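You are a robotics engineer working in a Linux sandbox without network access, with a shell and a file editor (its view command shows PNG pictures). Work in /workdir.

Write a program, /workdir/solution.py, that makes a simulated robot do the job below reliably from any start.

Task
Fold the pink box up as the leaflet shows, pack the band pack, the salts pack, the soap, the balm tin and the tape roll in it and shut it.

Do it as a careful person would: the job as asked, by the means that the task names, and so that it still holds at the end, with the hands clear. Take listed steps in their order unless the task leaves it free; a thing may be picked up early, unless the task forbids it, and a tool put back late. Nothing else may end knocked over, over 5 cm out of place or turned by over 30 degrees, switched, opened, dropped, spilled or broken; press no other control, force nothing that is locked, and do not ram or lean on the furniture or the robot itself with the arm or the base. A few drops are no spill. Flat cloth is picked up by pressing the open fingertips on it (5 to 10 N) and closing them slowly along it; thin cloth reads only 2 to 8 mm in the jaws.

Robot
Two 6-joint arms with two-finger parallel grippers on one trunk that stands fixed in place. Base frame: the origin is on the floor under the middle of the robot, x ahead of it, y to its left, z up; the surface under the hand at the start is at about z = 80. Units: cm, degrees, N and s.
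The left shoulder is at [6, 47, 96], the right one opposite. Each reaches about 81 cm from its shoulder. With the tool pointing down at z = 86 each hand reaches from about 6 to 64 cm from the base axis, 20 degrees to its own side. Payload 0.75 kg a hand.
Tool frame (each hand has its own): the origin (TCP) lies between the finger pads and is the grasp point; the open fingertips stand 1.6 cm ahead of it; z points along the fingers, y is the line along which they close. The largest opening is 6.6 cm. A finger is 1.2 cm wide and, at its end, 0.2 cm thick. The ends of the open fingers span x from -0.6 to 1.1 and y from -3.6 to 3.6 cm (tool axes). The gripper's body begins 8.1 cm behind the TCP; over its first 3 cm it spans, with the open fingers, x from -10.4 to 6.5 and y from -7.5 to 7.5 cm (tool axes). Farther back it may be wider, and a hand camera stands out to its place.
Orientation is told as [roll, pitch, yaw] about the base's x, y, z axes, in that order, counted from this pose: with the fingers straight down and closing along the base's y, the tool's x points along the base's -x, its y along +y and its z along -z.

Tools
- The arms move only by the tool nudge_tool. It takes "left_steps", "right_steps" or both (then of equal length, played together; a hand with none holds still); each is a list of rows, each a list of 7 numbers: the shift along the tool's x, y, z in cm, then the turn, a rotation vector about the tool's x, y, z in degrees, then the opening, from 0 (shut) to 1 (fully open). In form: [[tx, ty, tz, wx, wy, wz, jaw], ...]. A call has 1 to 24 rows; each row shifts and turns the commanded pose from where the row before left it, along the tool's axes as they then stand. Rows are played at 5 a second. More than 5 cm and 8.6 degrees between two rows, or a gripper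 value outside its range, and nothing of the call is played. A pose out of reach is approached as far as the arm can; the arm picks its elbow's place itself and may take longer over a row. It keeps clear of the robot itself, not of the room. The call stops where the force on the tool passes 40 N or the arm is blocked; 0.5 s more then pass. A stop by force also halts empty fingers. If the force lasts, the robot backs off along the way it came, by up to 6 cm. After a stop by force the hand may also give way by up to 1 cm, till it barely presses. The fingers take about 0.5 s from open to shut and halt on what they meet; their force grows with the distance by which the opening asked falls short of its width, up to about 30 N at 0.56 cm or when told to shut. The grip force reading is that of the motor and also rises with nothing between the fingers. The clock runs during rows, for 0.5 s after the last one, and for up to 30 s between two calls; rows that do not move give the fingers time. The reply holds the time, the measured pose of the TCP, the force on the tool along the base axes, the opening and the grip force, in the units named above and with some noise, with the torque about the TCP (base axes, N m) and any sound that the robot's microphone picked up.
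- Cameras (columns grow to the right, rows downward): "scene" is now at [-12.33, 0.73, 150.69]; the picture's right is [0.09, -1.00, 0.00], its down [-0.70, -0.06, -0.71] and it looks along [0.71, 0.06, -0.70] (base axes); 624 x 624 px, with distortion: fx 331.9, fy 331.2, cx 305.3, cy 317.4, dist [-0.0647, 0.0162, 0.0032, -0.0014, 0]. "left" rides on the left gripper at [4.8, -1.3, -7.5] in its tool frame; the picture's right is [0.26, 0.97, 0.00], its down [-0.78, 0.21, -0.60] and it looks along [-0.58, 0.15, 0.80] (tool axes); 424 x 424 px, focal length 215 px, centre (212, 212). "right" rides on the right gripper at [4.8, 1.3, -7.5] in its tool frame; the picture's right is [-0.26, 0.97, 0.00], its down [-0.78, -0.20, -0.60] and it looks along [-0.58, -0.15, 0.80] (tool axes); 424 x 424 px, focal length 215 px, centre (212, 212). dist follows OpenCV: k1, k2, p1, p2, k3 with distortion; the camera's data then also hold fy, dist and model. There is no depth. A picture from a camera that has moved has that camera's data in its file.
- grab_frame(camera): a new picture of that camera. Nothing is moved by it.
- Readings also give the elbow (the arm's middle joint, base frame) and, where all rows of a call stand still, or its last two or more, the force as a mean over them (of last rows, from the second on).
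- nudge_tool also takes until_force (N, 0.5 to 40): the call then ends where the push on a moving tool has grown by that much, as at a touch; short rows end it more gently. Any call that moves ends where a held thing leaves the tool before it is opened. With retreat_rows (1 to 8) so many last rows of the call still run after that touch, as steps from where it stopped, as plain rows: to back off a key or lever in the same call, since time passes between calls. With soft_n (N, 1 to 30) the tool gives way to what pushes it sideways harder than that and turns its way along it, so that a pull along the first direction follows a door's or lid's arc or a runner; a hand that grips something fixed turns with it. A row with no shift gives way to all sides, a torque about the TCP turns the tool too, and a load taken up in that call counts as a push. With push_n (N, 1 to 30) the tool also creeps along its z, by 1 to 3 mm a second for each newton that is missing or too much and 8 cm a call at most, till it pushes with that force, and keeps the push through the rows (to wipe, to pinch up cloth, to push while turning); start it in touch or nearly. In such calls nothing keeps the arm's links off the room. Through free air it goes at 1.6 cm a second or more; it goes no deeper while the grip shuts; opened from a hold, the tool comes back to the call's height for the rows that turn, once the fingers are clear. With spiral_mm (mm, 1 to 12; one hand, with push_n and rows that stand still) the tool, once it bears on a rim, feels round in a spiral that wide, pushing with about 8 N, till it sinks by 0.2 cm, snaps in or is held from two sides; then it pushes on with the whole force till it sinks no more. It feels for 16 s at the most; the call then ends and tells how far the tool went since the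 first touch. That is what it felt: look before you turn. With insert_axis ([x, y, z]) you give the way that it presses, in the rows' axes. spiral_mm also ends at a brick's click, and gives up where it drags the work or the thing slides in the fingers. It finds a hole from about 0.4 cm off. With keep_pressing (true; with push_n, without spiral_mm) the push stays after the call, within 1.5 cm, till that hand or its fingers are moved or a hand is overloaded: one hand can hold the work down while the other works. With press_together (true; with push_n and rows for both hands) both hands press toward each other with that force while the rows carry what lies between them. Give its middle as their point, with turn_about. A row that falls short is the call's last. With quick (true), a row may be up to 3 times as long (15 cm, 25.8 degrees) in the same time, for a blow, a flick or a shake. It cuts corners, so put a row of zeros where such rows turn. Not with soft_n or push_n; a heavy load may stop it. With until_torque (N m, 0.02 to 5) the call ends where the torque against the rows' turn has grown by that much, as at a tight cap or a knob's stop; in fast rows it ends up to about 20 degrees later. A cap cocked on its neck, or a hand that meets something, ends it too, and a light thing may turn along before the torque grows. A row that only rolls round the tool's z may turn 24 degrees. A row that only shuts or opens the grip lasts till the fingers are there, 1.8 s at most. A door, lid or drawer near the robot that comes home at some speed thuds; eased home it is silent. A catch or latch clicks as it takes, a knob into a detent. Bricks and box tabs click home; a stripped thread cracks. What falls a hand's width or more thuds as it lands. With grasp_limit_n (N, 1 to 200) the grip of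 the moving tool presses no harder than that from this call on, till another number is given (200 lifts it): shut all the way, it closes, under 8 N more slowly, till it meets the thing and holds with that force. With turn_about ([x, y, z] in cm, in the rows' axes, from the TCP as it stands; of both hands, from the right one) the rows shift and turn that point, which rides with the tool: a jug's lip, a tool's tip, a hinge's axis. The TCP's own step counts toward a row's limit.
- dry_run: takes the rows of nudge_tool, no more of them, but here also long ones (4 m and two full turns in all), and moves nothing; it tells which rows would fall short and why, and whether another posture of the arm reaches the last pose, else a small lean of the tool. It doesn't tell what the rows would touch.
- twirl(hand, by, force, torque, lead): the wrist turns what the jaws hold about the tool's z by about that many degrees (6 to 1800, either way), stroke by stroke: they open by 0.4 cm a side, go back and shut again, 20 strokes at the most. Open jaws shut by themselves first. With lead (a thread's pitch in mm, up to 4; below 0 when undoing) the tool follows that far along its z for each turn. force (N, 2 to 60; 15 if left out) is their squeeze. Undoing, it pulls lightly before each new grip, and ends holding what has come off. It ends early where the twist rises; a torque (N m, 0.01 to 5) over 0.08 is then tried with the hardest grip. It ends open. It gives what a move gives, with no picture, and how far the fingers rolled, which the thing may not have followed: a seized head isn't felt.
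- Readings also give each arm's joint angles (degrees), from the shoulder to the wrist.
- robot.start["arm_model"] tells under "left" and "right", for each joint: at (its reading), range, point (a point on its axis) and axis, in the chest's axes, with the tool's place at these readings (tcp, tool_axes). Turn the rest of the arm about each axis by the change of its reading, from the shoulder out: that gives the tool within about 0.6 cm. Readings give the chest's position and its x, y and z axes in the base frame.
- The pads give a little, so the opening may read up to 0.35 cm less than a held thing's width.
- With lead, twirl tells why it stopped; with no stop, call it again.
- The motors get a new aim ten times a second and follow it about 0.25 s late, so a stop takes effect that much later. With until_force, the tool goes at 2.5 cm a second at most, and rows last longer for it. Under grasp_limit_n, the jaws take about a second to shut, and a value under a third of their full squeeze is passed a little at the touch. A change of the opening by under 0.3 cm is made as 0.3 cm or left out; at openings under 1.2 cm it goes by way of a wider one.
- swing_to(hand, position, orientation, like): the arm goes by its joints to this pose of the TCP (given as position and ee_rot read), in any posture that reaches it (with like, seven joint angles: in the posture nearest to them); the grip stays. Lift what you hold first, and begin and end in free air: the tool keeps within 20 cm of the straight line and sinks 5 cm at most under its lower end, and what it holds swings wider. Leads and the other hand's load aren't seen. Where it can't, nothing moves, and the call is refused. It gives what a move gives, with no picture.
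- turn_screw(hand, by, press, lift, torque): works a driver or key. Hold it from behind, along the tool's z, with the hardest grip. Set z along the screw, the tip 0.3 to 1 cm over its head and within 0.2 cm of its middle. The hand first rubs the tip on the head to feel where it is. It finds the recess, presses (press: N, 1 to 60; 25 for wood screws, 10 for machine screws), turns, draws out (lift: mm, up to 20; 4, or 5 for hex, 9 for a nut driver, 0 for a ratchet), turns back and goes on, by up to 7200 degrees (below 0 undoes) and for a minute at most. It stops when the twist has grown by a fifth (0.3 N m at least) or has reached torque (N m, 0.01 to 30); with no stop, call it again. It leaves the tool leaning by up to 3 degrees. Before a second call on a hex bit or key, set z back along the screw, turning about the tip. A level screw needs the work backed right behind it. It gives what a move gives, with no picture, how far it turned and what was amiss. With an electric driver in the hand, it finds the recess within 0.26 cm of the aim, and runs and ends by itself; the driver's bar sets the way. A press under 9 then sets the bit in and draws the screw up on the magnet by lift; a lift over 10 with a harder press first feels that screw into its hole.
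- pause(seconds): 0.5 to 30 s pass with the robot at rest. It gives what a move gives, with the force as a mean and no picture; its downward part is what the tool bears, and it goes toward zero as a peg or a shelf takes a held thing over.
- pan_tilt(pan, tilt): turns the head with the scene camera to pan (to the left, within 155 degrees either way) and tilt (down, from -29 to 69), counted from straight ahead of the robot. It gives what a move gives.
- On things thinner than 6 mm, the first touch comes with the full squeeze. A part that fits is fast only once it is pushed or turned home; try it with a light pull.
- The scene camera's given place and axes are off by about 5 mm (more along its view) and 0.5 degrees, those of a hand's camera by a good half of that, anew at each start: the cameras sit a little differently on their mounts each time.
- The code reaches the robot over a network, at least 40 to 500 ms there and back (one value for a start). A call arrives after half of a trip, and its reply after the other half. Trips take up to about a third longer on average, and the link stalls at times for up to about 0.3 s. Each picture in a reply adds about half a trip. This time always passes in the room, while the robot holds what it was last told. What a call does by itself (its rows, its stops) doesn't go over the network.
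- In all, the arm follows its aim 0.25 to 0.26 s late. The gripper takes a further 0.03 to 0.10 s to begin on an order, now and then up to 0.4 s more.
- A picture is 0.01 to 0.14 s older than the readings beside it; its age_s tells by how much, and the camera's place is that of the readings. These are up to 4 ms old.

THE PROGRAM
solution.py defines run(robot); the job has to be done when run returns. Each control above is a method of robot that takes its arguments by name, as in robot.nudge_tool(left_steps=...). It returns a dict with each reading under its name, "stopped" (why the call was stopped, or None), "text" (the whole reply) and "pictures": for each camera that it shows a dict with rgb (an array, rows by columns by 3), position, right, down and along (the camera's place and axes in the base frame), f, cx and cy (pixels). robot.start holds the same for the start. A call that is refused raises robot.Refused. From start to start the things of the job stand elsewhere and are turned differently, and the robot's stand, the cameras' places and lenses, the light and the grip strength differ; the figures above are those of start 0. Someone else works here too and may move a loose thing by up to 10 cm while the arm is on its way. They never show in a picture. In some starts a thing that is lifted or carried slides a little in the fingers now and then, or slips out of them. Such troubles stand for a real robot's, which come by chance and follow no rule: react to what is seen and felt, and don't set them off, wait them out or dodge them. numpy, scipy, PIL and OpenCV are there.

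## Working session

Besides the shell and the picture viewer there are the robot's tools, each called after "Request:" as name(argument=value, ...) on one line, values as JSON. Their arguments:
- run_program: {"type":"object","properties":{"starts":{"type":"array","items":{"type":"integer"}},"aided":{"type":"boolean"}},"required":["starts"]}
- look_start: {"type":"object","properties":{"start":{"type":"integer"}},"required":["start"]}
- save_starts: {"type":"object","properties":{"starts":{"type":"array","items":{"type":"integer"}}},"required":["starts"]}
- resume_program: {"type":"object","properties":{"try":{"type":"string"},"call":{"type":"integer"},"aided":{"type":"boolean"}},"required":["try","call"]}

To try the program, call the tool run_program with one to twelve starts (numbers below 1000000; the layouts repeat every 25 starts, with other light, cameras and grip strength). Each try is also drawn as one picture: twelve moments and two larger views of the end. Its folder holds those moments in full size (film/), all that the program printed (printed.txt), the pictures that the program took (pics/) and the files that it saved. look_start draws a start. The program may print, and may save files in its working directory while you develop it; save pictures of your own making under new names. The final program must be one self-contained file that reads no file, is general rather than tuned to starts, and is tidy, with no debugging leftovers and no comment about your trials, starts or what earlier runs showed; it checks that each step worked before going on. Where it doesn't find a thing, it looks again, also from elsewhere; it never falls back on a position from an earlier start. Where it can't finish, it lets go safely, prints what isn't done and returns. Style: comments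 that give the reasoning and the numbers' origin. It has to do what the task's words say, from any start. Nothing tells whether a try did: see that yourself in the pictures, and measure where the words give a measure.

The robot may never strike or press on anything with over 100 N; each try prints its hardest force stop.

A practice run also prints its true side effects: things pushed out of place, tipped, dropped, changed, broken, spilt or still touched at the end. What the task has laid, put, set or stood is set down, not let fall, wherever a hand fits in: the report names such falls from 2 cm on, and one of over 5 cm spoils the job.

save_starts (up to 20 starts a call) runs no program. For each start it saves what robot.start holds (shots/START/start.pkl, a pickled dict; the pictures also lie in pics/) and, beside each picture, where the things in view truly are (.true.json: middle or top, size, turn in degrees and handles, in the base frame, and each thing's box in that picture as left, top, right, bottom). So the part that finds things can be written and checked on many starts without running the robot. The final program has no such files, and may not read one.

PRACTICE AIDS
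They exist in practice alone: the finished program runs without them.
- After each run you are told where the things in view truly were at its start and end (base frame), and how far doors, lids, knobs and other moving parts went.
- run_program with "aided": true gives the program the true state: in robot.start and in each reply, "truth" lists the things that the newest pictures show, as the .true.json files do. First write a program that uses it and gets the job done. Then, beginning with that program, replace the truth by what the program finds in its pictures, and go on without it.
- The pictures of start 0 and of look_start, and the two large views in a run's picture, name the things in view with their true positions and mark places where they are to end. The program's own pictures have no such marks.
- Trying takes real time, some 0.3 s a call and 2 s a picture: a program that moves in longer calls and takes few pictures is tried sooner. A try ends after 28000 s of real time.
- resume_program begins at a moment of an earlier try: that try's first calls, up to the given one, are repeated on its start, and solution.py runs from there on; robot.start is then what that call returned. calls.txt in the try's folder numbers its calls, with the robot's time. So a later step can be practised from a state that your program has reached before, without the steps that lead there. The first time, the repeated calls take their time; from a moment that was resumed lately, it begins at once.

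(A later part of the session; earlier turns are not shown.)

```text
truly, at the start (base frame, cm): pink box middle [44.4, 25.4, 80.1], turned -34.0 degrees; band pack middle [42.6, -4.0, 81.5], turned -84.0 degrees; pink box inside top [44.5, 25.6, 80.3], turned -34.0 degrees; salts pack middle [35.2, -4.2, 81.6], turned -91.0 degrees; soap middle [27.9, -4.6, 81.3], turned -85.0 degrees; balm tin middle [39.6, -13.9, 81.3], turned -87.0 degrees; tape roll middle [31.1, -14.4, 81.6], turned -87.0 degrees; pink box front wall middle [38.5, 16.6, 80.1], turned to -0.0 degrees (shut 90.0, open 0.0); pink box wall top middle [37.0, 14.3, 80.1], turned to -0.0 degrees (shut 90.0, open 0.0); pink box inner wall middle [35.4, 12.0, 80.1], turned to -0.0 degrees (shut 90.0, open 0.0); pink box left front ear middle [27.1, 24.0, 80.1], turned to -0.0 degrees (shut 90.0, open 0.0); dark goods tray middle [35.4, -9.0, 80.5], turned -87.0 degrees; pink box left side middle [33.0, 33.0, 80.1], turned to 0.0 degrees (shut 90.0, open 0.0); pink box right front ear middle [49.8, 9.0, 80.1], turned to -0.0 degrees (shut 90.0, open 0.0); start key middle [53.1, -14.5, 85.9], slid to -0.0 (shut 0.0, open 0.2); add key middle [53.1, -10.5, 85.9], slid to -0.0 (shut 0.0, open 0.2)
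truly, at the end (base frame, cm): pink box inside top [40.3, 21.3, 80.3], turned -1.0 degrees; pink box back wall middle [40.4, 29.4, 82.6], turned to 87.6 degrees (shut 90.0, open 0.0); pink box lid middle [40.4, 21.8, 84.7], turned to 94.8 degrees (shut 90.0, open 0.0); pink box left side middle [29.2, 21.2, 82.6], turned to 90.7 degrees (shut 90.0, open 0.0); pink box wall top middle [40.3, 13.3, 85.0], turned to 91.8 degrees (shut 90.0, open 0.0); pink box right side middle [51.5, 21.0, 82.6], turned to 89.7 degrees (shut 90.0, open 0.0); pink box lid flap middle [40.3, 14.1, 82.4], turned to 84.8 degrees (shut 90.0, open 0.0); pink box inner wall middle [40.3, 13.7, 82.6], turned to 87.4 degrees (shut 90.0, open 0.0); pink box front wall middle [40.3, 12.9, 82.6], turned to 89.4 degrees (shut 90.0, open 0.0); middle bench drawer middle [45.0, 25.0, 66.8], slid to 0.0 (shut 0.0, open 36.0); strap ring middle [49.7, -24.5, 80.2], turned 0.0 degrees; clear key middle [53.1, -18.5, 85.9], slid to -0.0 (shut 0.0, open 0.2); start key middle [53.1, -14.5, 85.9], slid to -0.0 (shut 0.0, open 0.2); dark goods tray middle [35.4, -9.0, 80.5], turned -87.0 degrees; hold timer middle [52.5, -14.5, 82.9], turned -90.0 degrees; add key middle [53.1, -10.5, 85.9], slid to -0.0 (shut 0.0, open 0.2)
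truly, parts that move: pink box front wall turns from 90 (shut) to 0 (open) degrees: -0 at the start, -0.4 to 90.5 on the way, 89.4 at the end; pink box wall top turns from 90 (shut) to 0 (open) degrees: -0 at the start, -0 to 143.1 on the way, 91.8 at the end; pink box inner wall turns from 90 (shut) to 0 (open) degrees: -0 at the start, -1.2 to 109.8 on the way, 87.4 at the end; pink box left front ear turns from 90 (shut) to 0 (open) degrees: -0 at the start, -40.4 to 147.2 on the way, 89.6 at the end; pink box left side turns from 90 (shut) to 0 (open) degrees: 0 at the start, 0 to 149.6 on the way, 90.7 at the end; pink box right front ear turns from 90 (shut) to 0 (open) degrees: -0 at the start, -58.7 to 145 on the way, 88.5 at the end; start key slides from 0 (shut) to 2 (open) mm: -0 at the start, -0 to -0 on the way, -0 at the end; add key slides from 0 (shut) to 2 (open) mm: -0 at the start, -0 to -0 on the way, -0 at the end
Trying to fold in the near ears: the box has crept away.
Trying to crease the front wall's top: the box has crept away.
The box is folded, packed and shut.

start 526: the program ran to its end; ended at 1462 s after 761 calls; force stops 1, the hardest at 46 N; side effects: none; picture: runs/111_start526/film.png
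truly, at the start (base frame, cm): pink box middle [46.9, 27.0, 80.1], turned 32.0 degrees; band pack middle [43.5, 0.6, 81.5], turned -87.0 degrees; pink box inside top [46.8, 27.2, 80.3], turned 32.0 degrees; salts pack middle [36.1, 0.8, 81.6], turned -94.0 degrees; soap middle [28.8, 0.7, 81.3], turned -88.0 degrees; balm tin middle [40.0, -9.2, 81.3], turned -90.0 degrees; tape roll middle [31.5, -9.2, 81.6], turned -90.0 degrees; pink box left side middle [35.4, 19.9, 80.1], turned to 0.0 degrees (shut 90.0, open 0.0); pink box left back ear middle [29.8, 28.9, 80.1], turned to 0.0 degrees (shut 90.0, open 0.0); pink box left front ear middle [41.0, 10.7, 80.1], turned to -0.0 degrees (shut 90.0, open 0.0); pink box back wall middle [41.3, 36.1, 80.1], turned to -0.0 degrees (shut 90.0, open 0.0); dark goods tray middle [36.0, -4.0, 80.5], turned -90.0 degrees; pink box front wall middle [52.5, 18.0, 80.1], turned to -0.0 degrees (shut 90.0, open 0.0); pink box wall top middle [54.0, 15.6, 80.1], turned to -0.0 degrees (shut 90.0, open 0.0); pink box inner wall middle [55.4, 13.3, 80.1], turned to -0.0 degrees (shut 90.0, open 0.0); pink box left lid wing middle [25.2, 38.3, 80.1], turned to 0.0 degrees (shut 90.0, open 0.0)
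truly, at the end (base frame, cm): pink box inside top [40.9, 21.0, 80.3], turned -1.0 degrees; pink box back wall middle [41.0, 29.1, 82.6], turned to 87.6 degrees (shut 90.0, open 0.0); pink box lid middle [40.9, 21.5, 84.7], turned to 94.8 degrees (shut 90.0, open 0.0); pink box left side middle [29.8, 20.9, 82.6], turned to 90.2 degrees (shut 90.0, open 0.0); pink box wall top middle [40.8, 12.9, 85.0], turned to 91.3 degrees (shut 90.0, open 0.0); pink box right side middle [52.1, 20.7, 82.6], turned to 89.7 degrees (shut 90.0, open 0.0); pink box lid flap middle [40.8, 13.8, 82.4], turned to 84.8 degrees (shut 90.0, open 0.0); pink box inner wall middle [40.8, 13.3, 82.6], turned to 87.9 degrees (shut 90.0, open 0.0); pink box front wall middle [40.8, 12.6, 82.6], turned to 89.4 degrees (shut 90.0, open 0.0); middle bench drawer middle [45.0, 30.0, 66.8], slid to 0.0 (shut 0.0, open 36.0); strap ring middle [49.7, -19.5, 80.2], turned 0.0 degrees; clear key middle [53.1, -13.5, 85.9], slid to -0.0 (shut 0.0, open 0.2); start key middle [53.1, -9.5, 85.9], slid to -0.0 (shut 0.0, open 0.2); dark goods tray middle [36.2, -4.3, 80.5], turned -90.0 degrees; hold timer middle [52.5, -9.5, 82.9], turned -90.0 degrees; resistance band middle [62.6, -40.4, 80.2], its own corners [[49.7, -48.5, 80.0], [69.0, -44.5, 80.5], [68.4, -32.8, 80.3], [49.1, -36.7, 80.0]], 29% lying open
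truly, parts that move: pink box left side turns from 90 (shut) to 0 (open) degrees: 0 at the start, 0 to 151.5 on the way, 90.2 at the end; pink box left back ear turns from 90 (shut) to 0 (open) degrees: 0 at the start, -47.9 to 168.5 on the way, 89.5 at the end; pink box left front ear turns from 90 (shut) to 0 (open) degrees: -0 at the start, -47.9 to 146.4 on the way, 89.6 at the end; pink box back wall turns from 90 (shut) to 0 (open) degrees: -0 at the start, -1 to 90.6 on the way, 87.6 at the end; pink box front wall turns from 90 (shut) to 0 (open) degrees: -0 at the start, -0.2 to 90.5 on the way, 89.4 at the end; pink box wall top turns from 90 (shut) to 0 (open) degrees: -0 at the start, -0.1 to 143 on the way, 91.3 at the end; pink box inner wall turns from 90 (shut) to 0 (open) degrees: -0 at the start, -1.1 to 110.3 on the way, 87.9 at the end; pink box left lid wing turns from 90 (shut) to 0 (open) degrees: 0 at the start, 0 to 166.7 on the way, 98.4 at the end
Trying to fold up the far side: the box has crept away.
Trying to fold in the near ears: the box has crept away.
The box is folded, packed and shut.

start 527: the program ran to its end; ended at 1522 s after 827 calls; force stops 0; side effects: none; picture: runs/111_start527/film.png
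truly, at the start (base frame, cm): pink box middle [44.6, 24.4, 80.1], turned 1.0 degrees; band pack middle [53.5, -4.4, 81.5], turned -87.0 degrees; pink box inside top [44.6, 24.6, 80.3], turned 1.0 degrees; salts pack middle [46.1, -4.2, 81.6], turned -94.0 degrees; soap middle [38.8, -4.3, 81.3], turned -88.0 degrees; balm tin middle [50.0, -14.2, 81.3], turned -90.0 degrees; tape roll middle [41.5, -14.2, 81.6], turned -90.0 degrees; dark goods tray middle [46.0, -9.0, 80.5], turned -90.0 degrees; pink box left front ear middle [31.2, 13.4, 80.1], turned to -0.0 degrees (shut 90.0, open 0.0); pink box left side middle [31.0, 24.1, 80.1], turned to -0.0 degrees (shut 90.0, open 0.0); pink box front wall middle [44.8, 13.8, 80.1], turned to -0.0 degrees (shut 90.0, open 0.0); pink box wall top middle [44.9, 11.0, 80.1], turned to -0.0 degrees (shut 90.0, open 0.0); pink box inner wall middle [44.9, 8.2, 80.1], turned to -0.0 degrees (shut 90.0, open 0.0); add key middle [63.1, -10.5, 85.9], slid to -0.0 (shut 0.0, open 0.2); start key middle [63.1, -14.5, 85.9], slid to -0.0 (shut 0.0, open 0.2); clear key middle [63.1, -18.5, 85.9], slid to -0.0 (shut 0.0, open 0.2)
truly, at the end (base frame, cm): pink box inside top [41.0, 21.9, 80.3], turned 1.0 degrees; pink box back wall middle [40.9, 30.0, 82.6], turned to 87.6 degrees (shut 90.0, open 0.0); pink box lid middle [41.0, 22.4, 84.8], turned to 94.3 degrees (shut 90.0, open 0.0); pink box left side middle [29.9, 21.6, 82.6], turned to 91.5 degrees (shut 90.0, open 0.0); pink box wall top middle [41.1, 13.9, 85.0], turned to 92.7 degrees (shut 90.0, open 0.0); pink box right side middle [52.2, 21.9, 82.6], turned to 89.6 degrees (shut 90.0, open 0.0); pink box lid flap middle [41.1, 14.7, 82.5], turned to 85.4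 degrees (shut 90.0, open 0.0); pink box inner wall middle [41.1, 14.3, 82.6], turned to 86.5 degrees (shut 90.0, open 0.0); pink box front wall middle [41.1, 13.6, 82.6], turned to 89.4 degrees (shut 90.0, open 0.0); middle bench drawer middle [55.0, 25.0, 66.8], slid to 0.0 (shut 0.0, open 36.0); dark goods tray middle [46.0, -9.0, 80.5], turned -90.0 degrees; strap ring middle [59.7, -24.5, 80.2], turned 0.0 degrees; clear key middle [63.1, -18.5, 85.9], slid to -0.0 (shut 0.0, open 0.2); start key middle [63.1, -14.5, 85.9], slid to -0.0 (shut 0.0, open 0.2)
truly, parts that move: pink box left front ear turns from 90 (shut) to 0 (open) degrees: -0 at the start, -43.4 to 147.4 on the way, 89.6 at the end; pink box left side turns from 90 (shut) to 0 (open) degrees: -0 at the start, -0 to 150.3 on the way, 91.5 at the end; pink box front wall turns from 90 (shut) to 0 (open) degrees: -0 at the start, -0.3 to 90.5 on the way, 89.4 at the end; pink box wall top turns from 90 (shut) to 0 (open) degrees: -0 at the start, -0 to 142.2 on the way, 92.7 at the end; pink box inner wall turns from 90 (shut) to 0 (open) degrees: -0 at the start, -1.2 to 109.1 on the way, 86.5 at the end; add key slides from 0 (shut) to 2 (open) mm: -0 at the start, -0 to -0 on the way, -0 at the end; start key slides from 0 (shut) to 2 (open) mm: -0 at the start, -0 to -0 on the way, -0 at the end; clear key slides from 0 (shut) to 2 (open) mm: -0 at the start, -0 to -0 on the way, -0 at the end
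Trying to fold up the far side: the box has crept away.
Trying to fold in the near ears: the box has crept away.
The box is folded, packed and shut.

start 528: the program ran to its end; ended at 1404 s after 764 calls; force stops 1, the hardest at 45 N; side effects: none; picture: runs/111_start528/film.png
truly, at the start (base frame, cm): pink box middle [44.5, 36.3, 80.1], turned -7.0 degrees; band pack middle [48.5, 5.6, 81.5], turned -87.0 degrees; pink box inside top [44.6, 36.5, 80.3], turned -7.0 degrees; salts pack middle [41.1, 5.8, 81.6], turned -94.0 degrees; soap middle [33.8, 5.7, 81.3], turned -88.0 degrees; balm tin middle [45.0, -4.2, 81.3], turned -90.0 degrees; tape roll middle [36.5, -4.2, 81.6], turned -90.0 degrees; pink box left side middle [31.0, 38.1, 80.1], turned to 0.0 degrees (shut 90.0, open 0.0); pink box left front ear middle [29.7, 27.4, 80.1], turned to -0.0 degrees (shut 90.0, open 0.0); dark goods tray middle [41.0, 1.0, 80.5], turned -90.0 degrees; pink box front wall middle [43.2, 25.8, 80.1], turned to -0.0 degrees (shut 90.0, open 0.0); pink box wall top middle [42.8, 23.0, 80.1], turned to -0.0 degrees (shut 90.0, open 0.0); pink box left back ear middle [32.4, 48.6, 80.1], turned to 0.0 degrees (shut 90.0, open 0.0); pink box inner wall middle [42.4, 20.3, 80.1], turned to -0.0 degrees (shut 90.0, open 0.0); pink box back wall middle [45.9, 46.8, 80.1], turned to -0.0 degrees (shut 90.0, open 0.0); start key middle [58.1, -4.5, 85.9], slid to -0.0 (shut 0.0, open 0.2)
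truly, at the end (base frame, cm): pink box inside top [40.6, 26.7, 80.3], turned -1.0 degrees; pink box back wall middle [40.8, 34.8, 82.6], turned to 87.6 degrees (shut 90.0, open 0.0); pink box lid middle [40.6, 27.2, 84.8], turned to 94.0 degrees (shut 90.0, open 0.0); pink box left lid wing middle [30.3, 27.2, 83.0], turned to 100.4 degrees (shut 90.0, open 0.0); pink box left side middle [29.5, 26.8, 82.6], turned to 90.5 degrees (shut 90.0, open 0.0); pink box wall top middle [40.4, 18.7, 85.0], turned to 93.8 degrees (shut 90.0, open 0.0); pink box right side middle [51.8, 26.2, 82.6], turned to 89.7 degrees (shut 90.0, open 0.0); pink box lid flap middle [40.4, 19.5, 82.6], turned to 85.7 degrees (shut 90.0, open 0.0); pink box inner wall middle [40.4, 19.0, 82.6], turned to 85.4 degrees (shut 90.0, open 0.0); pink box front wall middle [40.4, 18.3, 82.6], turned to 89.4 degrees (shut 90.0, open 0.0); middle bench drawer middle [50.0, 35.0, 66.8], slid to 0.0 (shut 0.0, open 36.0); dark goods tray middle [40.9, 1.0, 80.5], turned -90.0 degrees; strap ring middle [54.7, -14.5, 80.2], turned 0.0 degrees; clear key middle [58.1, -8.5, 85.9], slid to -0.0 (shut 0.0, open 0.2); add key middle [58.1, -0.5, 85.9], slid to -0.0 (shut 0.0, open 0.2)
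truly, parts that move: pink box left side turns from 90 (shut) to 0 (open) degrees: 0 at the start, 0 to 148.6 on the way, 90.5 at the end; pink box left front ear turns from 90 (shut) to 0 (open) degrees: -0 at the start, -36.1 to 147.7 on the way, 89.6 at the end; pink box front wall turns from 90 (shut) to 0 (open) degrees: -0 at the start, -0.1 to 90.6 on the way, 89.4 at the end; pink box wall top turns from 90 (shut) to 0 (open) degrees: -0 at the start, -0.1 to 147 on the way, 93.8 at the end; pink box left back ear turns from 90 (shut) to 0 (open) degrees: 0 at the start, -36.1 to 159.7 on the way, 89.5 at the end; pink box inner wall turns from 90 (shut) to 0 (open) degrees: -0 at the start, -1.2 to 109.9 on the way, 85.4 at the end; pink box back wall turns from 90 (shut) to 0 (open) degrees: -0 at the start, -0.7 to 90.6 on the way, 87.6 at the end; start key slides from 0 (shut) to 2 (open) mm: -0 at the start, -0 to -0 on the way, -0 at the end
Trying to fold in the near ears: the box has crept away.
The box is folded, packed and shut.

start 529: the program ran to its end; ended at 1500 s after 784 calls; force stops 2, the hardest at 150 N; side effects: none; picture: runs/111_start529/film.png
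truly, at the start (base frame, cm): pink box middle [51.1, 28.3, 80.1], turned -13.0 degrees; band pack middle [52.9, 1.3, 81.5], turned -87.0 degrees; pink box inside top [51.1, 28.5, 80.3], turned -13.0 degrees; salts pack middle [45.5, 1.4, 81.6], turned -94.0 degrees; soap middle [38.2, 1.3, 81.3], turned -88.0 degrees; balm tin middle [49.4, -8.6, 81.3], turned -90.0 degrees; tape roll middle [40.9, -8.6, 81.6], turned -90.0 degrees; dark goods tray middle [45.4, -3.4, 80.5], turned -90.0 degrees; pink box inner wall middle [47.5, 12.6, 80.1], turned to -0.0 degrees (shut 90.0, open 0.0); pink box left front ear middle [35.4, 20.9, 80.1], turned to -0.0 degrees (shut 90.0, open 0.0); add key middle [63.1, -5.5, 85.9], slid to -0.0 (shut 0.0, open 0.2); start key middle [63.1, -9.5, 85.9], slid to -0.0 (shut 0.0, open 0.2); clear key middle [63.1, -13.5, 85.9], slid to -0.0 (shut 0.0, open 0.2); pink box wall top middle [48.1, 15.2, 80.1], turned to -0.0 degrees (shut 90.0, open 0.0); hold timer middle [62.5, -9.5, 82.9], turned -90.0 degrees; pink box left side middle [37.8, 31.3, 80.1], turned to 0.0 degrees (shut 90.0, open 0.0)
truly, at the end (base frame, cm): pink box inside top [40.3, 20.6, 80.3], turned 2.0 degrees; pink box back wall middle [40.0, 28.6, 82.6], turned to 87.6 degrees (shut 90.0, open 0.0); pink box lid middle [40.3, 21.1, 84.7], turned to 94.8 degrees (shut 90.0, open 0.0); pink box left side middle [29.3, 19.9, 82.6], turned to 91.2 degrees (shut 90.0, open 0.0); pink box wall top middle [40.7, 12.5, 85.0], turned to 92.0 degrees (shut 90.0, open 0.0); pink box right side middle [51.5, 20.8, 82.6], turned to 89.7 degrees (shut 90.0, open 0.0); pink box lid flap middle [40.6, 13.4, 82.4], turned to 84.8 degrees (shut 90.0, open 0.0); pink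 box inner wall middle [40.6, 12.9, 82.6], turned to 87.2 degrees (shut 90.0, open 0.0); pink box front wall middle [40.7, 12.2, 82.6], turned to 89.4 degrees (shut 90.0, open 0.0); middle bench drawer middle [55.0, 30.0, 66.8], slid to 0.0 (shut 0.0, open 36.0); dark goods tray middle [45.6, -3.5, 80.5], turned -90.0 degrees; strap ring middle [59.7, -19.5, 80.2], turned 0.0 degrees; clear key middle [63.1, -13.5, 85.9], slid to -0.0 (shut 0.0, open 0.2)
truly, parts that move: pink box inner wall turns from 90 (shut) to 0 (open) degrees: -0 at the start, -1.2 to 107.3 on the way, 87.2 at the end; pink box left front ear turns from 90 (shut) to 0 (open) degrees: -0 at the start, -28.3 to 145.3 on the way, 89.6 at the end; add key slides from 0 (shut) to 2 (open) mm: -0 at the start, -0 to -0 on the way, -0 at the end; start key slides from 0 (shut) to 2 (open) mm: -0 at the start, -0 to -0 on the way, -0 at the end; clear key slides from 0 (shut) to 2 (open) mm: -0 at the start, -0 to -0 on the way, -0 at the end; pink box wall top turns from 90 (shut) to 0 (open) degrees: -0 at the start, -0.1 to 149.8 on the way, 92 at the end; pink box left side turns from 90 (shut) to 0 (open) degrees: 0 at the start, 0 to 146.9 on the way, 91.2 at the end; pink box front wall turns from 90 (shut) to 0 (open) degrees: -0 at the start, -3 to 91.7 on the way, 89.4 at the end
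Trying to fold up the near side: the box has crept away.
Trying to crease the front wall's top: the box has crept away.
The box is folded, packed and shut.

start 530: the program ran to its end; ended at 1448 s after 780 calls; force stops 1, the hardest at 41 N; side effects: none; picture: runs/111_start530/film.png
truly, at the start (base frame, cm): pink box middle [41.3, 26.7, 80.1], turned 3.0 degrees; band pack middle [43.5, -4.4, 81.5], turned -87.0 degrees; pink box inside top [41.3, 26.9, 80.3], turned 3.0 degrees; salts pack middle [36.1, -4.2, 81.6], turned -94.0 degrees; soap middle [28.8, -4.3, 81.3], turned -88.0 degrees; balm tin middle [40.0, -14.2, 81.3], turned -90.0 degrees; tape roll middle [31.5, -14.2, 81.6], turned -90.0 degrees; pink box front wall middle [41.9, 16.1, 80.1], turned to -0.0 degrees (shut 90.0, open 0.0); pink box left side middle [27.7, 25.9, 80.1], turned to 0.0 degrees (shut 90.0, open 0.0); pink box left front ear middle [28.3, 15.2, 80.1], turned to -0.0 degrees (shut 90.0, open 0.0); pink box wall top middle [42.0, 13.3, 80.1], turned to -0.0 degrees (shut 90.0, open 0.0); pink box inner wall middle [42.2, 10.6, 80.1], turned to -0.0 degrees (shut 90.0, open 0.0); dark goods tray middle [36.0, -9.0, 80.5], turned -90.0 degrees; pink box back wall middle [40.7, 37.3, 80.1], turned to -0.0 degrees (shut 90.0, open 0.0); pink box left back ear middle [27.1, 36.5, 80.1], turned to 0.0 degrees (shut 90.0, open 0.0); pink box right side middle [54.9, 27.5, 80.1], turned to 0.0 degrees (shut 90.0, open 0.0)
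truly, at the end (base frame, cm): pink box inside top [40.5, 21.3, 80.3], turned -1.0 degrees; pink box back wall middle [40.6, 29.4, 82.6], turned to 87.7 degrees (shut 90.0, open 0.0); pink box lid middle [40.5, 21.8, 84.7], turned to 94.8 degrees (shut 90.0, open 0.0); pink box left side middle [29.4, 21.3, 82.6], turned to 91.0 degrees (shut 90.0, open 0.0); pink box wall top middle [40.4, 13.3, 85.0], turned to 91.7 degrees (shut 90.0, open 0.0); pink box right side middle [51.6, 21.0, 82.6], turned to 89.7 degrees (shut 90.0, open 0.0); pink box lid flap middle [40.4, 14.1, 82.4], turned to 84.9 degrees (shut 90.0, open 0.0); pink box inner wall middle [40.4, 13.7, 82.6], turned to 87.5 degrees (shut 90.0, open 0.0); pink box front wall middle [40.4, 13.0, 82.6], turned to 89.4 degrees (shut 90.0, open 0.0); middle bench drawer middle [45.0, 25.0, 66.8], slid to 0.0 (shut 0.0, open 36.0); strap ring middle [49.7, -24.5, 80.2], turned 0.0 degrees; clear key middle [53.1, -18.5, 85.9], slid to -0.0 (shut 0.0, open 0.2); start key middle [53.1, -14.5, 85.9], slid to -0.0 (shut 0.0, open 0.2); dark goods tray middle [36.1, -9.1, 80.5], turned -90.0 degrees; hold timer middle [52.5, -14.5, 82.9], turned -90.0 degrees; add key middle [53.1, -10.5, 85.9], slid to -0.0 (shut 0.0, open 0.2)
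truly, parts that move: pink box front wall turns from 90 (shut) to 0 (open) degrees: -0 at the start, -0.5 to 90.6 on the way, 89.4 at the end; pink box left side turns from 90 (shut) to 0 (open) degrees: 0 at the start, 0 to 149.5 on the way, 91 at the end; pink box left front ear turns from 90 (shut) to 0 (open) degrees: -0 at the start, -40.1 to 146 on the way, 89.6 at the end; pink box wall top turns from 90 (shut) to 0 (open) degrees: -0 at the start, -0 to 147.2 on the way, 91.7 at the end; pink box inner wall turns from 90 (shut) to 0 (open) degrees: -0 at the start, -1.3 to 104.1 on the way, 87.5 at the end; pink box back wall turns from 90 (shut) to 0 (open) degrees: -0 at the start, -1 to 90.7 on the way, 87.7 at the end; pink box left back ear turns from 90 (shut) to 0 (open) degrees: 0 at the start, -40.1 to 167.7 on the way, 90 at the end; pink box right side turns from 90 (shut) to 0 (open) degrees: 0 at the start, 0 to 144.8 on the way, 89.7 at the end
Trying to fold up the far side: the box has crept away.
Trying to fold in the near ears: the box has crept away.
The box is folded, packed and shut.

start 531: the program ran to its end; ended at 1536 s after 753 calls; force stops 0; side effects: none; picture: runs/111_start531/film.png
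truly, at the start (base frame, cm): pink box middle [40.3, 20.1, 80.1], turned -32.0 degrees; band pack middle [30.2, -11.8, 81.5], turned -6.0 degrees; pink box inside top [40.4, 20.2, 80.3], turned -32.0 degrees; salts pack middle [28.8, -19.1, 81.6], turned -13.0 degrees; soap middle [27.7, -26.3, 81.3], turned -7.0 degrees; balm tin middle [39.3, -16.8, 81.3], turned -9.0 degrees; tape roll middle [37.9, -25.2, 81.6], turned -9.0 degrees; pink box inner wall middle [31.6, 6.5, 80.1], turned to -0.0 degrees (shut 90.0, open 0.0); pink box wall top middle [33.1, 8.8, 80.1], turned to -0.0 degrees (shut 90.0, open 0.0); clear key middle [53.1, -18.5, 85.9], slid to -0.0 (shut 0.0, open 0.2); pink box front wall middle [34.6, 11.1, 80.1], turned to -0.0 degrees (shut 90.0, open 0.0); pink box left front ear middle [23.0, 18.3, 80.1], turned to -0.0 degrees (shut 90.0, open 0.0); start key middle [53.1, -14.5, 85.9], slid to -0.0 (shut 0.0, open 0.2); strap ring middle [49.7, -24.5, 80.2], turned 0.0 degrees; dark goods tray middle [33.5, -19.9, 80.5], turned -9.0 degrees; hold timer middle [52.5, -14.5, 82.9], turned -90.0 degrees
truly, at the end (base frame, cm): pink box inside top [40.2, 21.1, 80.3], turned 0.0 degrees; pink box back wall middle [40.2, 29.1, 82.6], turned to 87.7 degrees (shut 90.0, open 0.0); pink box lid middle [40.2, 21.6, 84.7], turned to 94.8 degrees (shut 90.0, open 0.0); pink box left side middle [29.1, 20.9, 82.6], turned to 90.5 degrees (shut 90.0, open 0.0); pink box wall top middle [40.2, 13.0, 85.0], turned to 91.4 degrees (shut 90.0, open 0.0); pink box right side middle [51.3, 20.9, 82.6], turned to 89.7 degrees (shut 90.0, open 0.0); pink box lid flap middle [40.2, 13.9, 82.4], turned to 84.9 degrees (shut 90.0, open 0.0); pink box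 inner wall middle [40.2, 13.4, 82.6], turned to 87.8 degrees (shut 90.0, open 0.0); pink box front wall middle [40.2, 12.7, 82.6], turned to 89.4 degrees (shut 90.0, open 0.0); dark goods tray middle [33.5, -19.9, 80.5], turned -9.0 degrees; middle bench drawer middle [45.0, 25.0, 66.8], slid to 0.0 (shut 0.0, open 36.0); strap ring middle [49.7, -24.5, 80.2], turned 0.0 degrees; clear key middle [53.1, -18.5, 85.9], slid to -0.0 (shut 0.0, open 0.2); start key middle [53.1, -14.5, 85.9], slid to -0.0 (shut 0.0, open 0.2); hold timer middle [52.5, -14.5, 82.9], turned -90.0 degrees; add key middle [53.1, -10.5, 85.9], slid to -0.0 (shut 0.0, open 0.2)
truly, parts that move: pink box inner wall turns from 90 (shut) to 0 (open) degrees: -0 at the start, -0.8 to 101.8 on the way, 87.8 at the end; pink box wall top turns from 90 (shut) to 0 (open) degrees: -0 at the start, -0.1 to 130.8 on the way, 91.4 at the end; clear key slides from 0 (shut) to 2 (open) mm: -0 at the start, -0 to -0 on the way, -0 at the end; pink box front wall turns from 90 (shut) to 0 (open) degrees: -0 at the start, -0.1 to 90.6 on the way, 89.4 at the end; pink box left front ear turns from 90 (shut) to 0 (open) degrees: -0 at the start, -29.5 to 146.3 on the way, 89.6 at the end; start key slides from 0 (shut) to 2 (open) mm: -0 at the start, -0 to -0 on the way, -0 at the end; pink box right front ear turns from 90 (shut) to 0 (open) degrees: -0 at the start, -55.4 to 143.7 on the way, 89.6 at the end; pink box left side turns from 90 (shut) to 0 (open) degrees: 0 at the start, 0 to 147.1 on the way, 90.5 at the end
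The box is folded, packed and shut.

start 532: the program ran to its end; ended at 1446 s after 790 calls; force stops 0; side effects: none; picture: runs/111_start532/film.png
truly, at the start (base frame, cm): pink box middle [56.6, 33.2, 80.1], turned 8.0 degrees; band pack middle [53.5, 5.6, 81.5], turned -87.0 degrees; pink box inside top [56.5, 33.3, 80.3], turned 8.0 degrees; salts pack middle [46.1, 5.8, 81.6], turned -94.0 degrees; soap middle [38.8, 5.7, 81.3], turned -88.0 degrees; balm tin middle [50.0, -4.2, 81.3], turned -90.0 degrees; tape roll middle [41.5, -4.2, 81.6], turned -90.0 degrees; dark goods tray middle [46.0, 1.0, 80.5], turned -90.0 degrees; pink box left front ear middle [44.7, 20.5, 80.1], turned to -0.0 degrees (shut 90.0, open 0.0); pink box left side middle [43.1, 31.2, 80.1], turned to 0.0 degrees (shut 90.0, open 0.0); start key middle [63.1, -4.5, 85.9], slid to -0.0 (shut 0.0, open 0.2); clear key middle [63.1, -8.5, 85.9], slid to -0.0 (shut 0.0, open 0.2); add key middle [63.1, -0.5, 85.9], slid to -0.0 (shut 0.0, open 0.2); hold timer middle [62.5, -4.5, 82.9], turned -90.0 degrees; pink box left back ear middle [41.6, 41.6, 80.1], turned to 0.0 degrees (shut 90.0, open 0.0); strap ring middle [59.7, -14.5, 80.2], turned 0.0 degrees
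truly, at the end (base frame, cm): pink box inside top [40.2, 23.1, 80.3], turned 2.0 degrees; pink box back wall middle [40.0, 31.1, 82.6], turned to 87.6 degrees (shut 90.0, open 0.0); pink box lid middle [40.2, 23.6, 84.7], turned to 94.9 degrees (shut 90.0, open 0.0); pink box left side middle [29.1, 22.6, 82.6], turned to 91.5 degrees (shut 90.0, open 0.0); pink box wall top middle [40.4, 15.0, 85.0], turned to 91.8 degrees (shut 90.0, open 0.0); pink box right side middle [51.4, 23.2, 82.6], turned to 89.7 degrees (shut 90.0, open 0.0); pink box lid flap middle [40.4, 15.9, 82.4], turned to 84.8 degrees (shut 90.0, open 0.0); pink box inner wall middle [40.4, 15.4, 82.6], turned to 87.4 degrees (shut 90.0, open 0.0); pink box front wall middle [40.4, 14.7, 82.6], turned to 89.4 degrees (shut 90.0, open 0.0); middle bench drawer middle [55.0, 35.0, 66.8], slid to 0.0 (shut 0.0, open 36.0); dark goods tray middle [46.0, 0.9, 80.5], turned -90.0 degrees; add key middle [63.1, -0.5, 85.9], slid to -0.0 (shut 0.0, open 0.2)
truly, parts that move: pink box left front ear turns from 90 (shut) to 0 (open) degrees: -0 at the start, -31.2 to 145.8 on the way, 89.6 at the end; pink box left side turns from 90 (shut) to 0 (open) degrees: 0 at the start, 0 to 147.5 on the way, 91.5 at the end; start key slides from 0 (shut) to 2 (open) mm: -0 at the start, -0 to -0 on the way, -0 at the end; clear key slides from 0 (shut) to 2 (open) mm: -0 at the start, -0 to -0 on the way, -0 at the end; add key slides from 0 (shut) to 2 (open) mm: -0 at the start, -0 to -0 on the way, -0 at the end; pink box left back ear turns from 90 (shut) to 0 (open) degrees: 0 at the start, -31.1 to 165.3 on the way, 89.5 at the end; pink box front wall turns from 90 (shut) to 0 (open) degrees: -0 at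 the start, -0.2 to 90.7 on the way, 89.4 at the end; pink box wall top turns from 90 (shut) to 0 (open) degrees: -0 at the start, -0 to 139.6 on the way, 91.8 at the end
Trying to crease the front wall's top: the box has crept away.
The box is folded, packed and shut.

start 533: the program ran to its end; ended at 1538 s after 731 calls; force stops 0; side effects: none; picture: runs/111_start533/film.png
truly, at the start (base frame, cm): pink box middle [45.3, 22.3, 80.1], turned 6.0 degrees; band pack middle [39.4, -18.9, 81.5], turned 179.0 degrees; pink box inside top [45.2, 22.4, 80.3], turned 6.0 degrees; salts pack middle [40.0, -11.5, 81.6], turned 172.0 degrees; soap middle [40.4, -4.2, 81.3], turned 178.0 degrees; balm tin middle [29.8, -14.8, 81.3], turned 176.0 degrees; tape roll middle [30.4, -6.3, 81.6], turned 176.0 degrees; pink box left front ear middle [32.8, 10.2, 80.1], turned to -0.0 degrees (shut 90.0, open 0.0); pink box left side middle [31.7, 20.9, 80.1], turned to 0.0 degrees (shut 90.0, open 0.0); dark goods tray middle [35.3, -11.1, 80.5], turned 176.0 degrees; pink box front wall middle [46.4, 11.7, 80.1], turned to -0.0 degrees (shut 90.0, open 0.0); pink box wall top middle [46.6, 8.9, 80.1], turned to -0.0 degrees (shut 90.0, open 0.0); pink box inner wall middle [46.9, 6.2, 80.1], turned to -0.0 degrees (shut 90.0, open 0.0); pink box left back ear middle [30.7, 31.4, 80.1], turned to 0.0 degrees (shut 90.0, open 0.0); pink box back wall middle [44.2, 32.8, 80.1], turned to -0.0 degrees (shut 90.0, open 0.0); add key middle [53.1, -10.5, 85.9], slid to -0.0 (shut 0.0, open 0.2)
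truly, at the end (base frame, cm): pink box inside top [39.5, 20.6, 80.3], turned 2.0 degrees; pink box back wall middle [39.3, 28.7, 82.6], turned to 87.6 degrees (shut 90.0, open 0.0); pink box lid middle [39.5, 21.1, 84.7], turned to 94.8 degrees (shut 90.0, open 0.0); pink box left lid wing middle [29.0, 20.6, 82.8], turned to 96.7 degrees (shut 90.0, open 0.0); pink box left side middle [28.4, 20.1, 82.6], turned to 90.4 degrees (shut 90.0, open 0.0); pink box right side middle [50.7, 20.7, 82.6], turned to 89.7 degrees (shut 90.0, open 0.0); pink box wall top middle [39.7, 12.6, 85.0], turned to 93.8 degrees (shut 90.0, open 0.0); pink box lid flap middle [39.7, 13.4, 82.4], turned to 84.8 degrees (shut 90.0, open 0.0); pink box inner wall middle [39.7, 12.9, 82.6], turned to 85.4 degrees (shut 90.0, open 0.0); pink box front wall middle [39.7, 12.2, 82.6], turned to 89.4 degrees (shut 90.0, open 0.0); middle bench drawer middle [45.0, 25.0, 66.8], slid to 0.0 (shut 0.0, open 36.0); strap ring middle [49.7, -24.5, 80.2], turned 0.0 degrees; clear key middle [53.1, -18.5, 85.9], slid to -0.0 (shut 0.0, open 0.2); dark goods tray middle [35.8, -11.9, 80.5], turned 175.0 degrees; start key middle [53.1, -14.5, 85.9], slid to -0.0 (shut 0.0, open 0.2); hold timer middle [52.5, -14.5, 82.9], turned -90.0 degrees
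truly, parts that move: pink box left front ear turns from 90 (shut) to 0 (open) degrees: -0 at the start, -39.5 to 147.9 on the way, 89.6 at the end; pink box left side turns from 90 (shut) to 0 (open) degrees: 0 at the start, 0 to 149.4 on the way, 90.4 at the end; pink box front wall turns from 90 (shut) to 0 (open) degrees: -0 at the start, -0.1 to 91.5 on the way, 89.4 at the end; pink box wall top turns from 90 (shut) to 0 (open) degrees: -0 at the start, -0 to 149.7 on the way, 93.8 at the end; pink box inner wall turns from 90 (shut) to 0 (open) degrees: -0 at the start, -1.3 to 110.2 on the way, 85.4 at the end; pink box left back ear turns from 90 (shut) to 0 (open) degrees: 0 at the start, -39.4 to 160.5 on the way, 89.5 at the end; pink box back wall turns from 90 (shut) to 0 (open) degrees: -0 at the start, -1.1 to 90.7 on the way, 87.6 at the end; add key slides from 0 (shut) to 2 (open) mm: -0 at the start, -0 to -0 on the way, -0 at the end
Trying to fold in the near ears: the box has crept away.
The box is folded, packed and shut.
```

```bash
cd /workdir && cp solution.py final_v2.py; ls runs/111_start529/ ; grep -n -i "stop\|force" runs/111_start529/calls.txt | head -20; head -c 1500 runs/111_start529/calls.txt; echo; for s in 522 524 526 528 530; do echo == $s; grep -n -i "stop" runs/111_start$s/calls.txt | cut -c1-260 | head; done
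```

```text
calls.txt
film
film.png
pics
printed.txt
solution.py
1 1.0 s nudge_tool
2 2.1 s nudge_tool
3 3.2 s nudge_tool
4 6.3 s nudge_tool
5 6.5 s grab_frame
6 8.1 s nudge_tool
7 9.2 s nudge_tool
8 9.3 s grab_frame
9 9.6 s grab_frame
10 13.2 s nudge_tool
11 13.4 s grab_frame
12 13.7 s grab_frame
13 15.4 s nudge_tool
14 18.1 s nudge_tool
15 19.3 s nudge_tool
16 19.5 s grab_frame
17 19.8 s grab_frame
18 24.4 s nudge_tool
19 24.5 s grab_frame
20 24.8 s grab_frame
21 27.4 s nudge_tool
22 28.2 s nudge_tool
23 29.1 s nudge_tool
24 30.4 s nudge_tool
25 37.1 s nudge_tool
26 40.2 s nudge_tool
27 41.0 s nudge_tool
28 43.7 s nudge_tool
29 43.9 s grab_frame
30 44.2 s grab_frame
31 46.5 s nudge_tool
32 47.4 s nudge_tool
33 49.2 s nudge_tool
34 56.4 s nudge_tool
35 58.1 s nudge_tool
36 64.6 s nudge_tool
37 67.7 s nudge_tool
38 68.6 s nudge_tool
39 71.3 s nudge_tool
40 71.4 s grab_frame
41 71.7 s grab_frame
42 74.0 s nudge_tool
43 74.9 s nudge_tool
44 75.8 s nudge_tool
45 77.1 s nudge_tool
46 83.8 s nudge_tool
47 86.8 s nudge_tool
48 89.1 s nudge_tool
49 91.0 s nudge_tool
50 91.2 s grab_frame
51 91.5 s grab_frame
52 93.8 s nudge_tool
53 94.7 s nudge_tool
54 95.6 s nudge_tool
55 96.8 s nudge_tool
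56 103.5 s nudge_tool
57 106.4 s nudge_tool
58 109.1 s nudge_tool
59 110.8 s nudge_tool
60 111.0 s grab_frame
61 111.3 s grab_frame
62 113.6 s nudge_tool
63 115.0 s nudge_tool
64 121.7 s nudge_tool
65 124.1 s nudge_tool
66 134.8 s pause
67 137.6 s nudge_tool
68 139.3 s nudge_tool
69 139.4 s grab_frame
70 139.7 s grab_frame
71 141.4 s nudge_tool
72 142.3 s nudge
== 522
== 524
== 526
== 528
== 530
```

```bash
cd /workdir && sed -n 140,420p solution.py
```

```text
class Arm:
    """One arm, driven in true coordinates.

    Two things stand between a command and the fingertips. Each joint trails its
    command by a dead band, which is learnt from the readings and added ahead of time.
    And each joint's reading is off by a steady angle, which the hand camera measures.
    """

    def __init__(self, robot, name):
        self.robot, self.name, self.other = robot, name, None
        start = robot.start
        # The arm as the robot reckons it, and as it truly is.
        self.chain, self.body = (Chain(start["arm_model"][name], np.array(start["chest position"])) for _ in "12")
        self.clicks = 0
        self.take(start)
        self.command = self.chain.forward(self.q)[:2]
        self.q_command = self.q.copy()
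        self.learnt = np.zeros((2, 6))
        self.adrift = True              # the robot's own command is not known exactly
        self.sights, self.stand = [], np.zeros(3)
        self.twist, self.offset = np.eye(3), np.zeros(3)    # the last sight, beyond what the joints explain
        self.mount = np.zeros(3)        # the camera's true place less its given one, tool axes
        self.finger_scores = {-1: 0.0, 1: 0.0}
        self.goal = self.pose()

    def take(self, reply):
        self.reply = reply
        self.clicks += " ".join(re.findall(r"heard: (.*)", reply["text"])).count("click")
        self.read_p = np.array(reply[self.name + "_position"], float)
        self.read_R = Rotation.from_euler(
            "xyz", reply[self.name + "_ee_rot"], degrees=True).as_matrix() @ DOWN
        self.width = reply[self.name + "_grip_width"]
        rough = np.radians(np.array(reply[self.name + "_joint angles"])[MOVING])
        self.q = self.chain.inverse(self.read_p, self.read_R, rough)[0]

    def pose(self, q=None):
        """Where the hand truly is, or would be at the readings q."""
        p, R = self.body.forward(self.q if q is None else q)[:2]
        return Pose(p + self.offset + self.twist @ R @ TIP, self.twist @ R, self.width)

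    def sight(self, p, R):
        """Take in where the TCP has been seen, and fit the joints' errors to all sights so far.

        A sight is good to about 0.3 cm and 0.4 degrees. Sights err alike, so that many
        count as ten. The last three unknowns are a shift of the whole arm.
        """
        p1, R1, axes, points = self.body.forward(self.q)
        J = np.block([[np.cross(axes, p1 - points).T, np.eye(3)], [axes.T, np.zeros((3, 3))]])
        miss = np.r_[p - p1, rotvec(R @ R1.T)] + J[:, :6] @ (self.chain.at - self.body.at)
        self.sights.append(np.c_[J, miss] / np.repeat([0.3, math.radians(0.4)], 3)[:, None])
        rows = np.vstack(self.sights) * min(1, 10 / len(self.sights)) ** 0.5
        usual = np.r_[np.radians([0.8, 0.3, 0.4, 2.5, 1.3, 3.0]), 0.5, 0.5, 0.5]
        errors = np.linalg.solve(rows[:, :9].T @ rows[:, :9] + np.diag(usual ** -2), rows[:, :9].T @ rows[:, 9])
        self.body.at, self.stand = self.chain.at - errors[:6], errors[6:]
        p1, R1 = self.body.forward(self.q)[:2]
        self.twist, self.offset = R @ R1.T, p - p1

    def solve(self, pose, q):
        return self.body.inverse(pose.tip - pose.R @ TIP - self.offset, self.twist.T @ pose.R, q)

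    def load(self, pose, q):
        """Lead of the command over each joint that makes the pose's push."""
        tcp, R, axes, points = self.chain.forward(q)
        return -pose.press * np.cross(axes, tcp + R @ TIP - points)[:, 2] / STIFFNESS

    def band(self, q):
        """Lead of the command over each joint as it moves down (row 0) or up (row 1).

        Measured in slow steps. The shoulder's friction grows with the arm's reach.
        """
        wrist = self.chain.forward(q)[3][4]
        reach = np.linalg.norm((wrist - self.chain.shoulder)[:2])
        lift = max(0.5, 1.15 + 0.06 * (reach - 38))
        return self.learnt + np.radians([[-0.2, -lift, -0.55, -0.25, -0.3, -0.3],
                                         [0.25, 1.15, 0.45, 0.35, 0.35, 0.3]])

    def plan(self, poses, speed):
        """Rows that lead through the poses; a row takes 0.2 s and speed is in cm/s."""
        path, last = [], self.goal
        for pose in poses:
            # A turn moves the wrist, 20 cm behind the tips, about 0.35 cm a degree.
            angle = math.degrees(np.linalg.norm(rotvec(pose.R @ last.R.T)))
            way = np.linalg.norm(pose.tip - last.tip)
            n = max(1, math.ceil(max(way, 0.2 * angle) / (0.2 * speed) - 0.01),
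                    math.ceil(angle / 6.5), math.ceil(way / 3))
            path += [last.toward(pose, (i + 1) / n) for i in range(n)]
            last = pose
        rows, states = [], []
        # An arm that presses is bent out of the pose, and must not try to get back to it.
        q = self.solve(self.goal, self.q)[0] if self.goal.press else self.q
        p0, R0 = self.command
        lead = self.q_command - q - self.load(self.goal, q)
        rising, turned = self.goal.press > 0 > lead[1], q[1]
        for pose in path:
            q1, miss = self.solve(self.in_reach(pose, 0.15), q)
            if miss > 0.5:
                raise Trouble("a pose is out of the %s arm's reach" % self.name)
            band = self.band(q1)
            moves = np.abs(q1 - q) > math.radians(0.05)
            lead = np.where(moves, np.where(q1 > q, band[1], band[0]), np.clip(lead, *band))
            if not -math.radians(0.25) < q1[1] - turned < math.radians(0.05):
                rising, turned = q1[1] < turned, q1[1]
            if pose.press > 0:
                # A shoulder at rest would swallow the push, and a rising one, given its
                # whole lead, would lift the fingertip off: both err toward pressing harder.
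                lead[1] = band[0, 1] * max(0.25, 1 - pose.press / 13) if rising else band[1, 1]
            q_command = q1 + lead + self.load(pose, q1)
            q = np.where(moves, q1, q)
            p1, R1 = self.chain.forward(q_command)[:2]
            spin = rotvec(R0.T @ R1)
            n = max(math.ceil(np.linalg.norm(p1 - p0) / 4.9),
                    math.ceil(math.degrees(np.linalg.norm(spin)) / 8.5), 1)
            for i in range(n):
                Ri = R0 @ rot(spin * i / n)
                rows.append([float(v) for v in (*(Ri.T @ (p1 - p0) / n), *np.degrees(spin / n),
                                                min(1.0, max(0.0, (pose.gap - pose.squeeze) / OPEN)))])
                states.append((q_command, pose))
            p0, R0 = p1, R1
        return rows, states

    def posture(self, pose):
        """Joint angles for a pose, with the elbow up and the wrist bent down."""
        q = np.radians([30.0, 25, 95, 0, 55, 30])
        wrist = pose.tip - HAND * pose.R[:, 2]
        pointing = rotvec(Rotation.align_vectors(pose.R[:, 2], -Z)[0].as_matrix())
        for f in (0.0, 0.35, 0.7, 1.0):
            R = rot(f * pointing) @ DOWN
            q = self.solve(Pose(wrist + HAND * R[:, 2], R, 0), q)[0]
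        _, R, axes, _ = self.body.forward(q)
        q[5] = math.radians(wrap(math.degrees(q[5] + rotvec(self.twist.T @ pose.R @ R.T) @ axes[5])))
        return self.solve(pose, q)

    def ease(self, poses, elbow=22):
        """Degrees left to the nearest awkward posture along a path; below 0 it is no good.

        Awkward are a joint's stop, an elbow near straight (it then reads 11) and a wrist
        near straight, where the forearm and the hand would have to spin against each other.
        """
        q, miss = self.posture(poses[0])
        least = math.inf
        for pose in poses:
            q, miss = self.solve(pose, q)
            if miss > 0.1:
                return -90 - miss
            a, (low, high) = np.degrees(q), np.degrees(self.chain.range.T)
            least = min(least, (a - low).min() - 6, (high - a).min() - 6, a[2] - elbow, abs(a[4]) - 14)
        return least

    def in_reach(self, pose, margin):
        """The pose, drawn toward the shoulder by up to 4 cm if the arm is too short for it."""
        wrist = (pose.tip - pose.R @ TIP - self.offset + self.twist.T @ pose.R @ self.chain.wrist
                 - self.chain.shoulder)
        out = np.linalg.norm(wrist[:2])
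        short = out - math.sqrt((self.chain.length - margin) ** 2 - wrist[2] ** 2)
        return pose.but(-np.clip(short, 0, 4) / out * wrist * vec(1, 1, 0))

    def travel(self, pose, over, speed=22.0, carrying=False):
        """Go to a pose through free air, with the fingertips at the height over or higher."""
        start = self.goal.but(press=0.0, squeeze=0.0)
        up, down = (self.in_reach(p.but(Z * (over - p.tip[2])), 0.6) if over > p.tip[2] + 0.2 else p
                    for p in (start, pose))
        path = [] if up is start else [up]
        # Friction acts alike both ways: a lead that does not must be an error of the command.
        self.adrift |= np.abs(self.learnt.mean(0)).max() > math.radians(0.65)
        self.learnt = 0.8 * self.learnt         # part of what was learnt holds in one posture only
        if self.adrift and self.move(up, speed=speed, carrying=carrying):
            self.find_command()
            path = []
        q0, (q1, miss) = self.solve(up, self.q)[0], self.posture(down)
        if miss > 0.1:
            raise Trouble("a pose is out of the %s arm's reach" % self.name)
        # The joints are blended, so that the hand rolls the way its stops allow.
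        n = 1 + int(np.abs(q1 - q0).max() / math.radians(20))
        for f in np.arange(1, n) / n:
            path.append(self.in_reach(up.toward(down, f).but(R=self.pose(q0 + f * (q1 - q0)).R), 0.6))
        path += [down] if down is pose else [down, pose]
        if not self.move(*path, speed=speed, carrying=carrying):
            raise Trouble("the %s arm was stopped on its way" % self.name)

    def find_command(self):
        """After a stop, the robot's command lies somewhere within the dead bands.

        Each joint is turned to and fro, which lifts the hand by about 2 cm. What it
        trails by both ways, beyond its band, is the error of the command as reckoned here.
        """
        goal, errors = self.goal, []
        there = vec(1.2, -3.5, 2.2, 1.6, 1.8, 1.6)
        lifted = self.pose(self.solve(goal, self.q)[0] + np.radians(there))
        self.adrift, self.learnt = False, self.learnt - self.learnt.mean(0)
        for pose, way in ((goal.but(tip=lifted.tip, R=lifted.R), there), (goal, -there)):
            if not self.move(pose, speed=8):
                return
            band = self.band(self.q)
            errors.append(self.q_command - self.q - np.where(way > 0, band[1], band[0]))
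        self.q_command = self.q_command - np.mean(errors, axis=0)
        self.command = self.chain.forward(self.q_command)[:2]

    def move(self, *poses, speed=12.0, rest=0, carrying=False, **options):
        """Go through the poses; rest adds so many rows that stand still.

        Returns whether it got through. The robot also stops when a grip goes slack,
        which matters only while it is carrying something.
        """
        rows, states = self.plan(poses, speed)
        rows += [[0.0] * 6 + rows[-1][6:]] * rest
        states += states[-1:] * rest
        for i in range(0, len(rows), 24):
            self.take(self.robot.nudge_tool(**{self.name + "_steps": rows[i:i + 24]}, **options))
            self.q_command, self.goal = states[min(i + 24, len(rows)) - 1]
            self.command = self.chain.forward(self.q_command)[:2]
            stopped = self.reply["stopped"]
            if stopped or "out of reach" in self.reply["text"]:
                self.fell_short()
                slack = re.search(r"row (\d+).*left the tool", stopped or "")
                if carrying or not slack:
                    return False
                left_over = [pose for _, pose in states[i + int(slack.group(1)) - 1:]]
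                return self.move(*left_over, speed=speed, **options)
        return True

    def fell_short(self):
        self.halt(self.reply)
        if self.reply["stopped"]:
            # A stop halts both arms, so the other one has to take up its push again.
            holding = self.other.goal
            self.other.halt(self.reply)
            if holding.press:
                self.other.move(*ramp(self.other.goal, holding, 2))

    def halt(self, reply):
        """The robot has dropped its command and holds where it is."""
        self.take(reply)
        self.q_command, self.adrift = self.q.copy(), True
        self.command = self.chain.forward(self.q)[:2]
        self.goal = self.pose().but(gap=self.goal.gap)

    def settle(self, within=0.08, tries=4, free=True):
        """Close in on the goal, and learn the dead bands on the way.

        A hand that may not be free would take a touch for friction, so it learns nothing for good.
        """
        known = self.learnt.copy()
        for _ in range(tries):
            now = self.pose()
            angle = np.linalg.norm(rotvec(self.goal.R @ now.R.T))
            if np.linalg.norm(now.tip - self.goal.tip) + 3 * angle < within + 0.02:
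                break
            before = self.q
            wanted = self.solve(self.goal, before)[0] - before
            self.move(self.goal)
            band, lead = self.band(self.q), self.q_command - self.q
            for j in np.flatnonzero(np.abs(wanted) > math.radians(0.05)):
                side = int(wanted[j] > 0)
                self.learnt[side, j] += 0.7 * np.clip(lead[j] - band[side, j], -0.01, 0.01)
        if not free:
            self.learnt = known
        # Friction does not explain a hand that stays this far off.
        self.adrift |= np.linalg.norm(self.pose().tip - self.goal.tip) > 1.0

    def wait(self, seconds):
        self.take(self.robot.pause(seconds=seconds))
        if self.reply["stopped"]:
            self.fell_short()

    def grip(self, gap, **options):
        return self.move(self.goal.but(gap=gap), **options)


# ---------------------------------------------------------------- the blank

# The blank in its own frame, in cm, measured on pictures of it: the origin is under the
# middle of the floor, y points to the lid and x along the front wall. Panels that come
# in pairs end in "-" or "+" after the sign of their x.
CARD = 0.3
HALF_X, FRONT_Y, BACK_Y = 11.15, -8.17, 8.15        # the creases round the floor
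WALL = 4.9
EAR_Y, TOP_Y, INNER_Y, INNER_END = 7.83, -13.07, -13.73, -18.5
LID_Y, LID_X, FLAP_Y, FLAP_END, WING_END = 13.06, 10.78, 28.35, 32.4, 14.9
```

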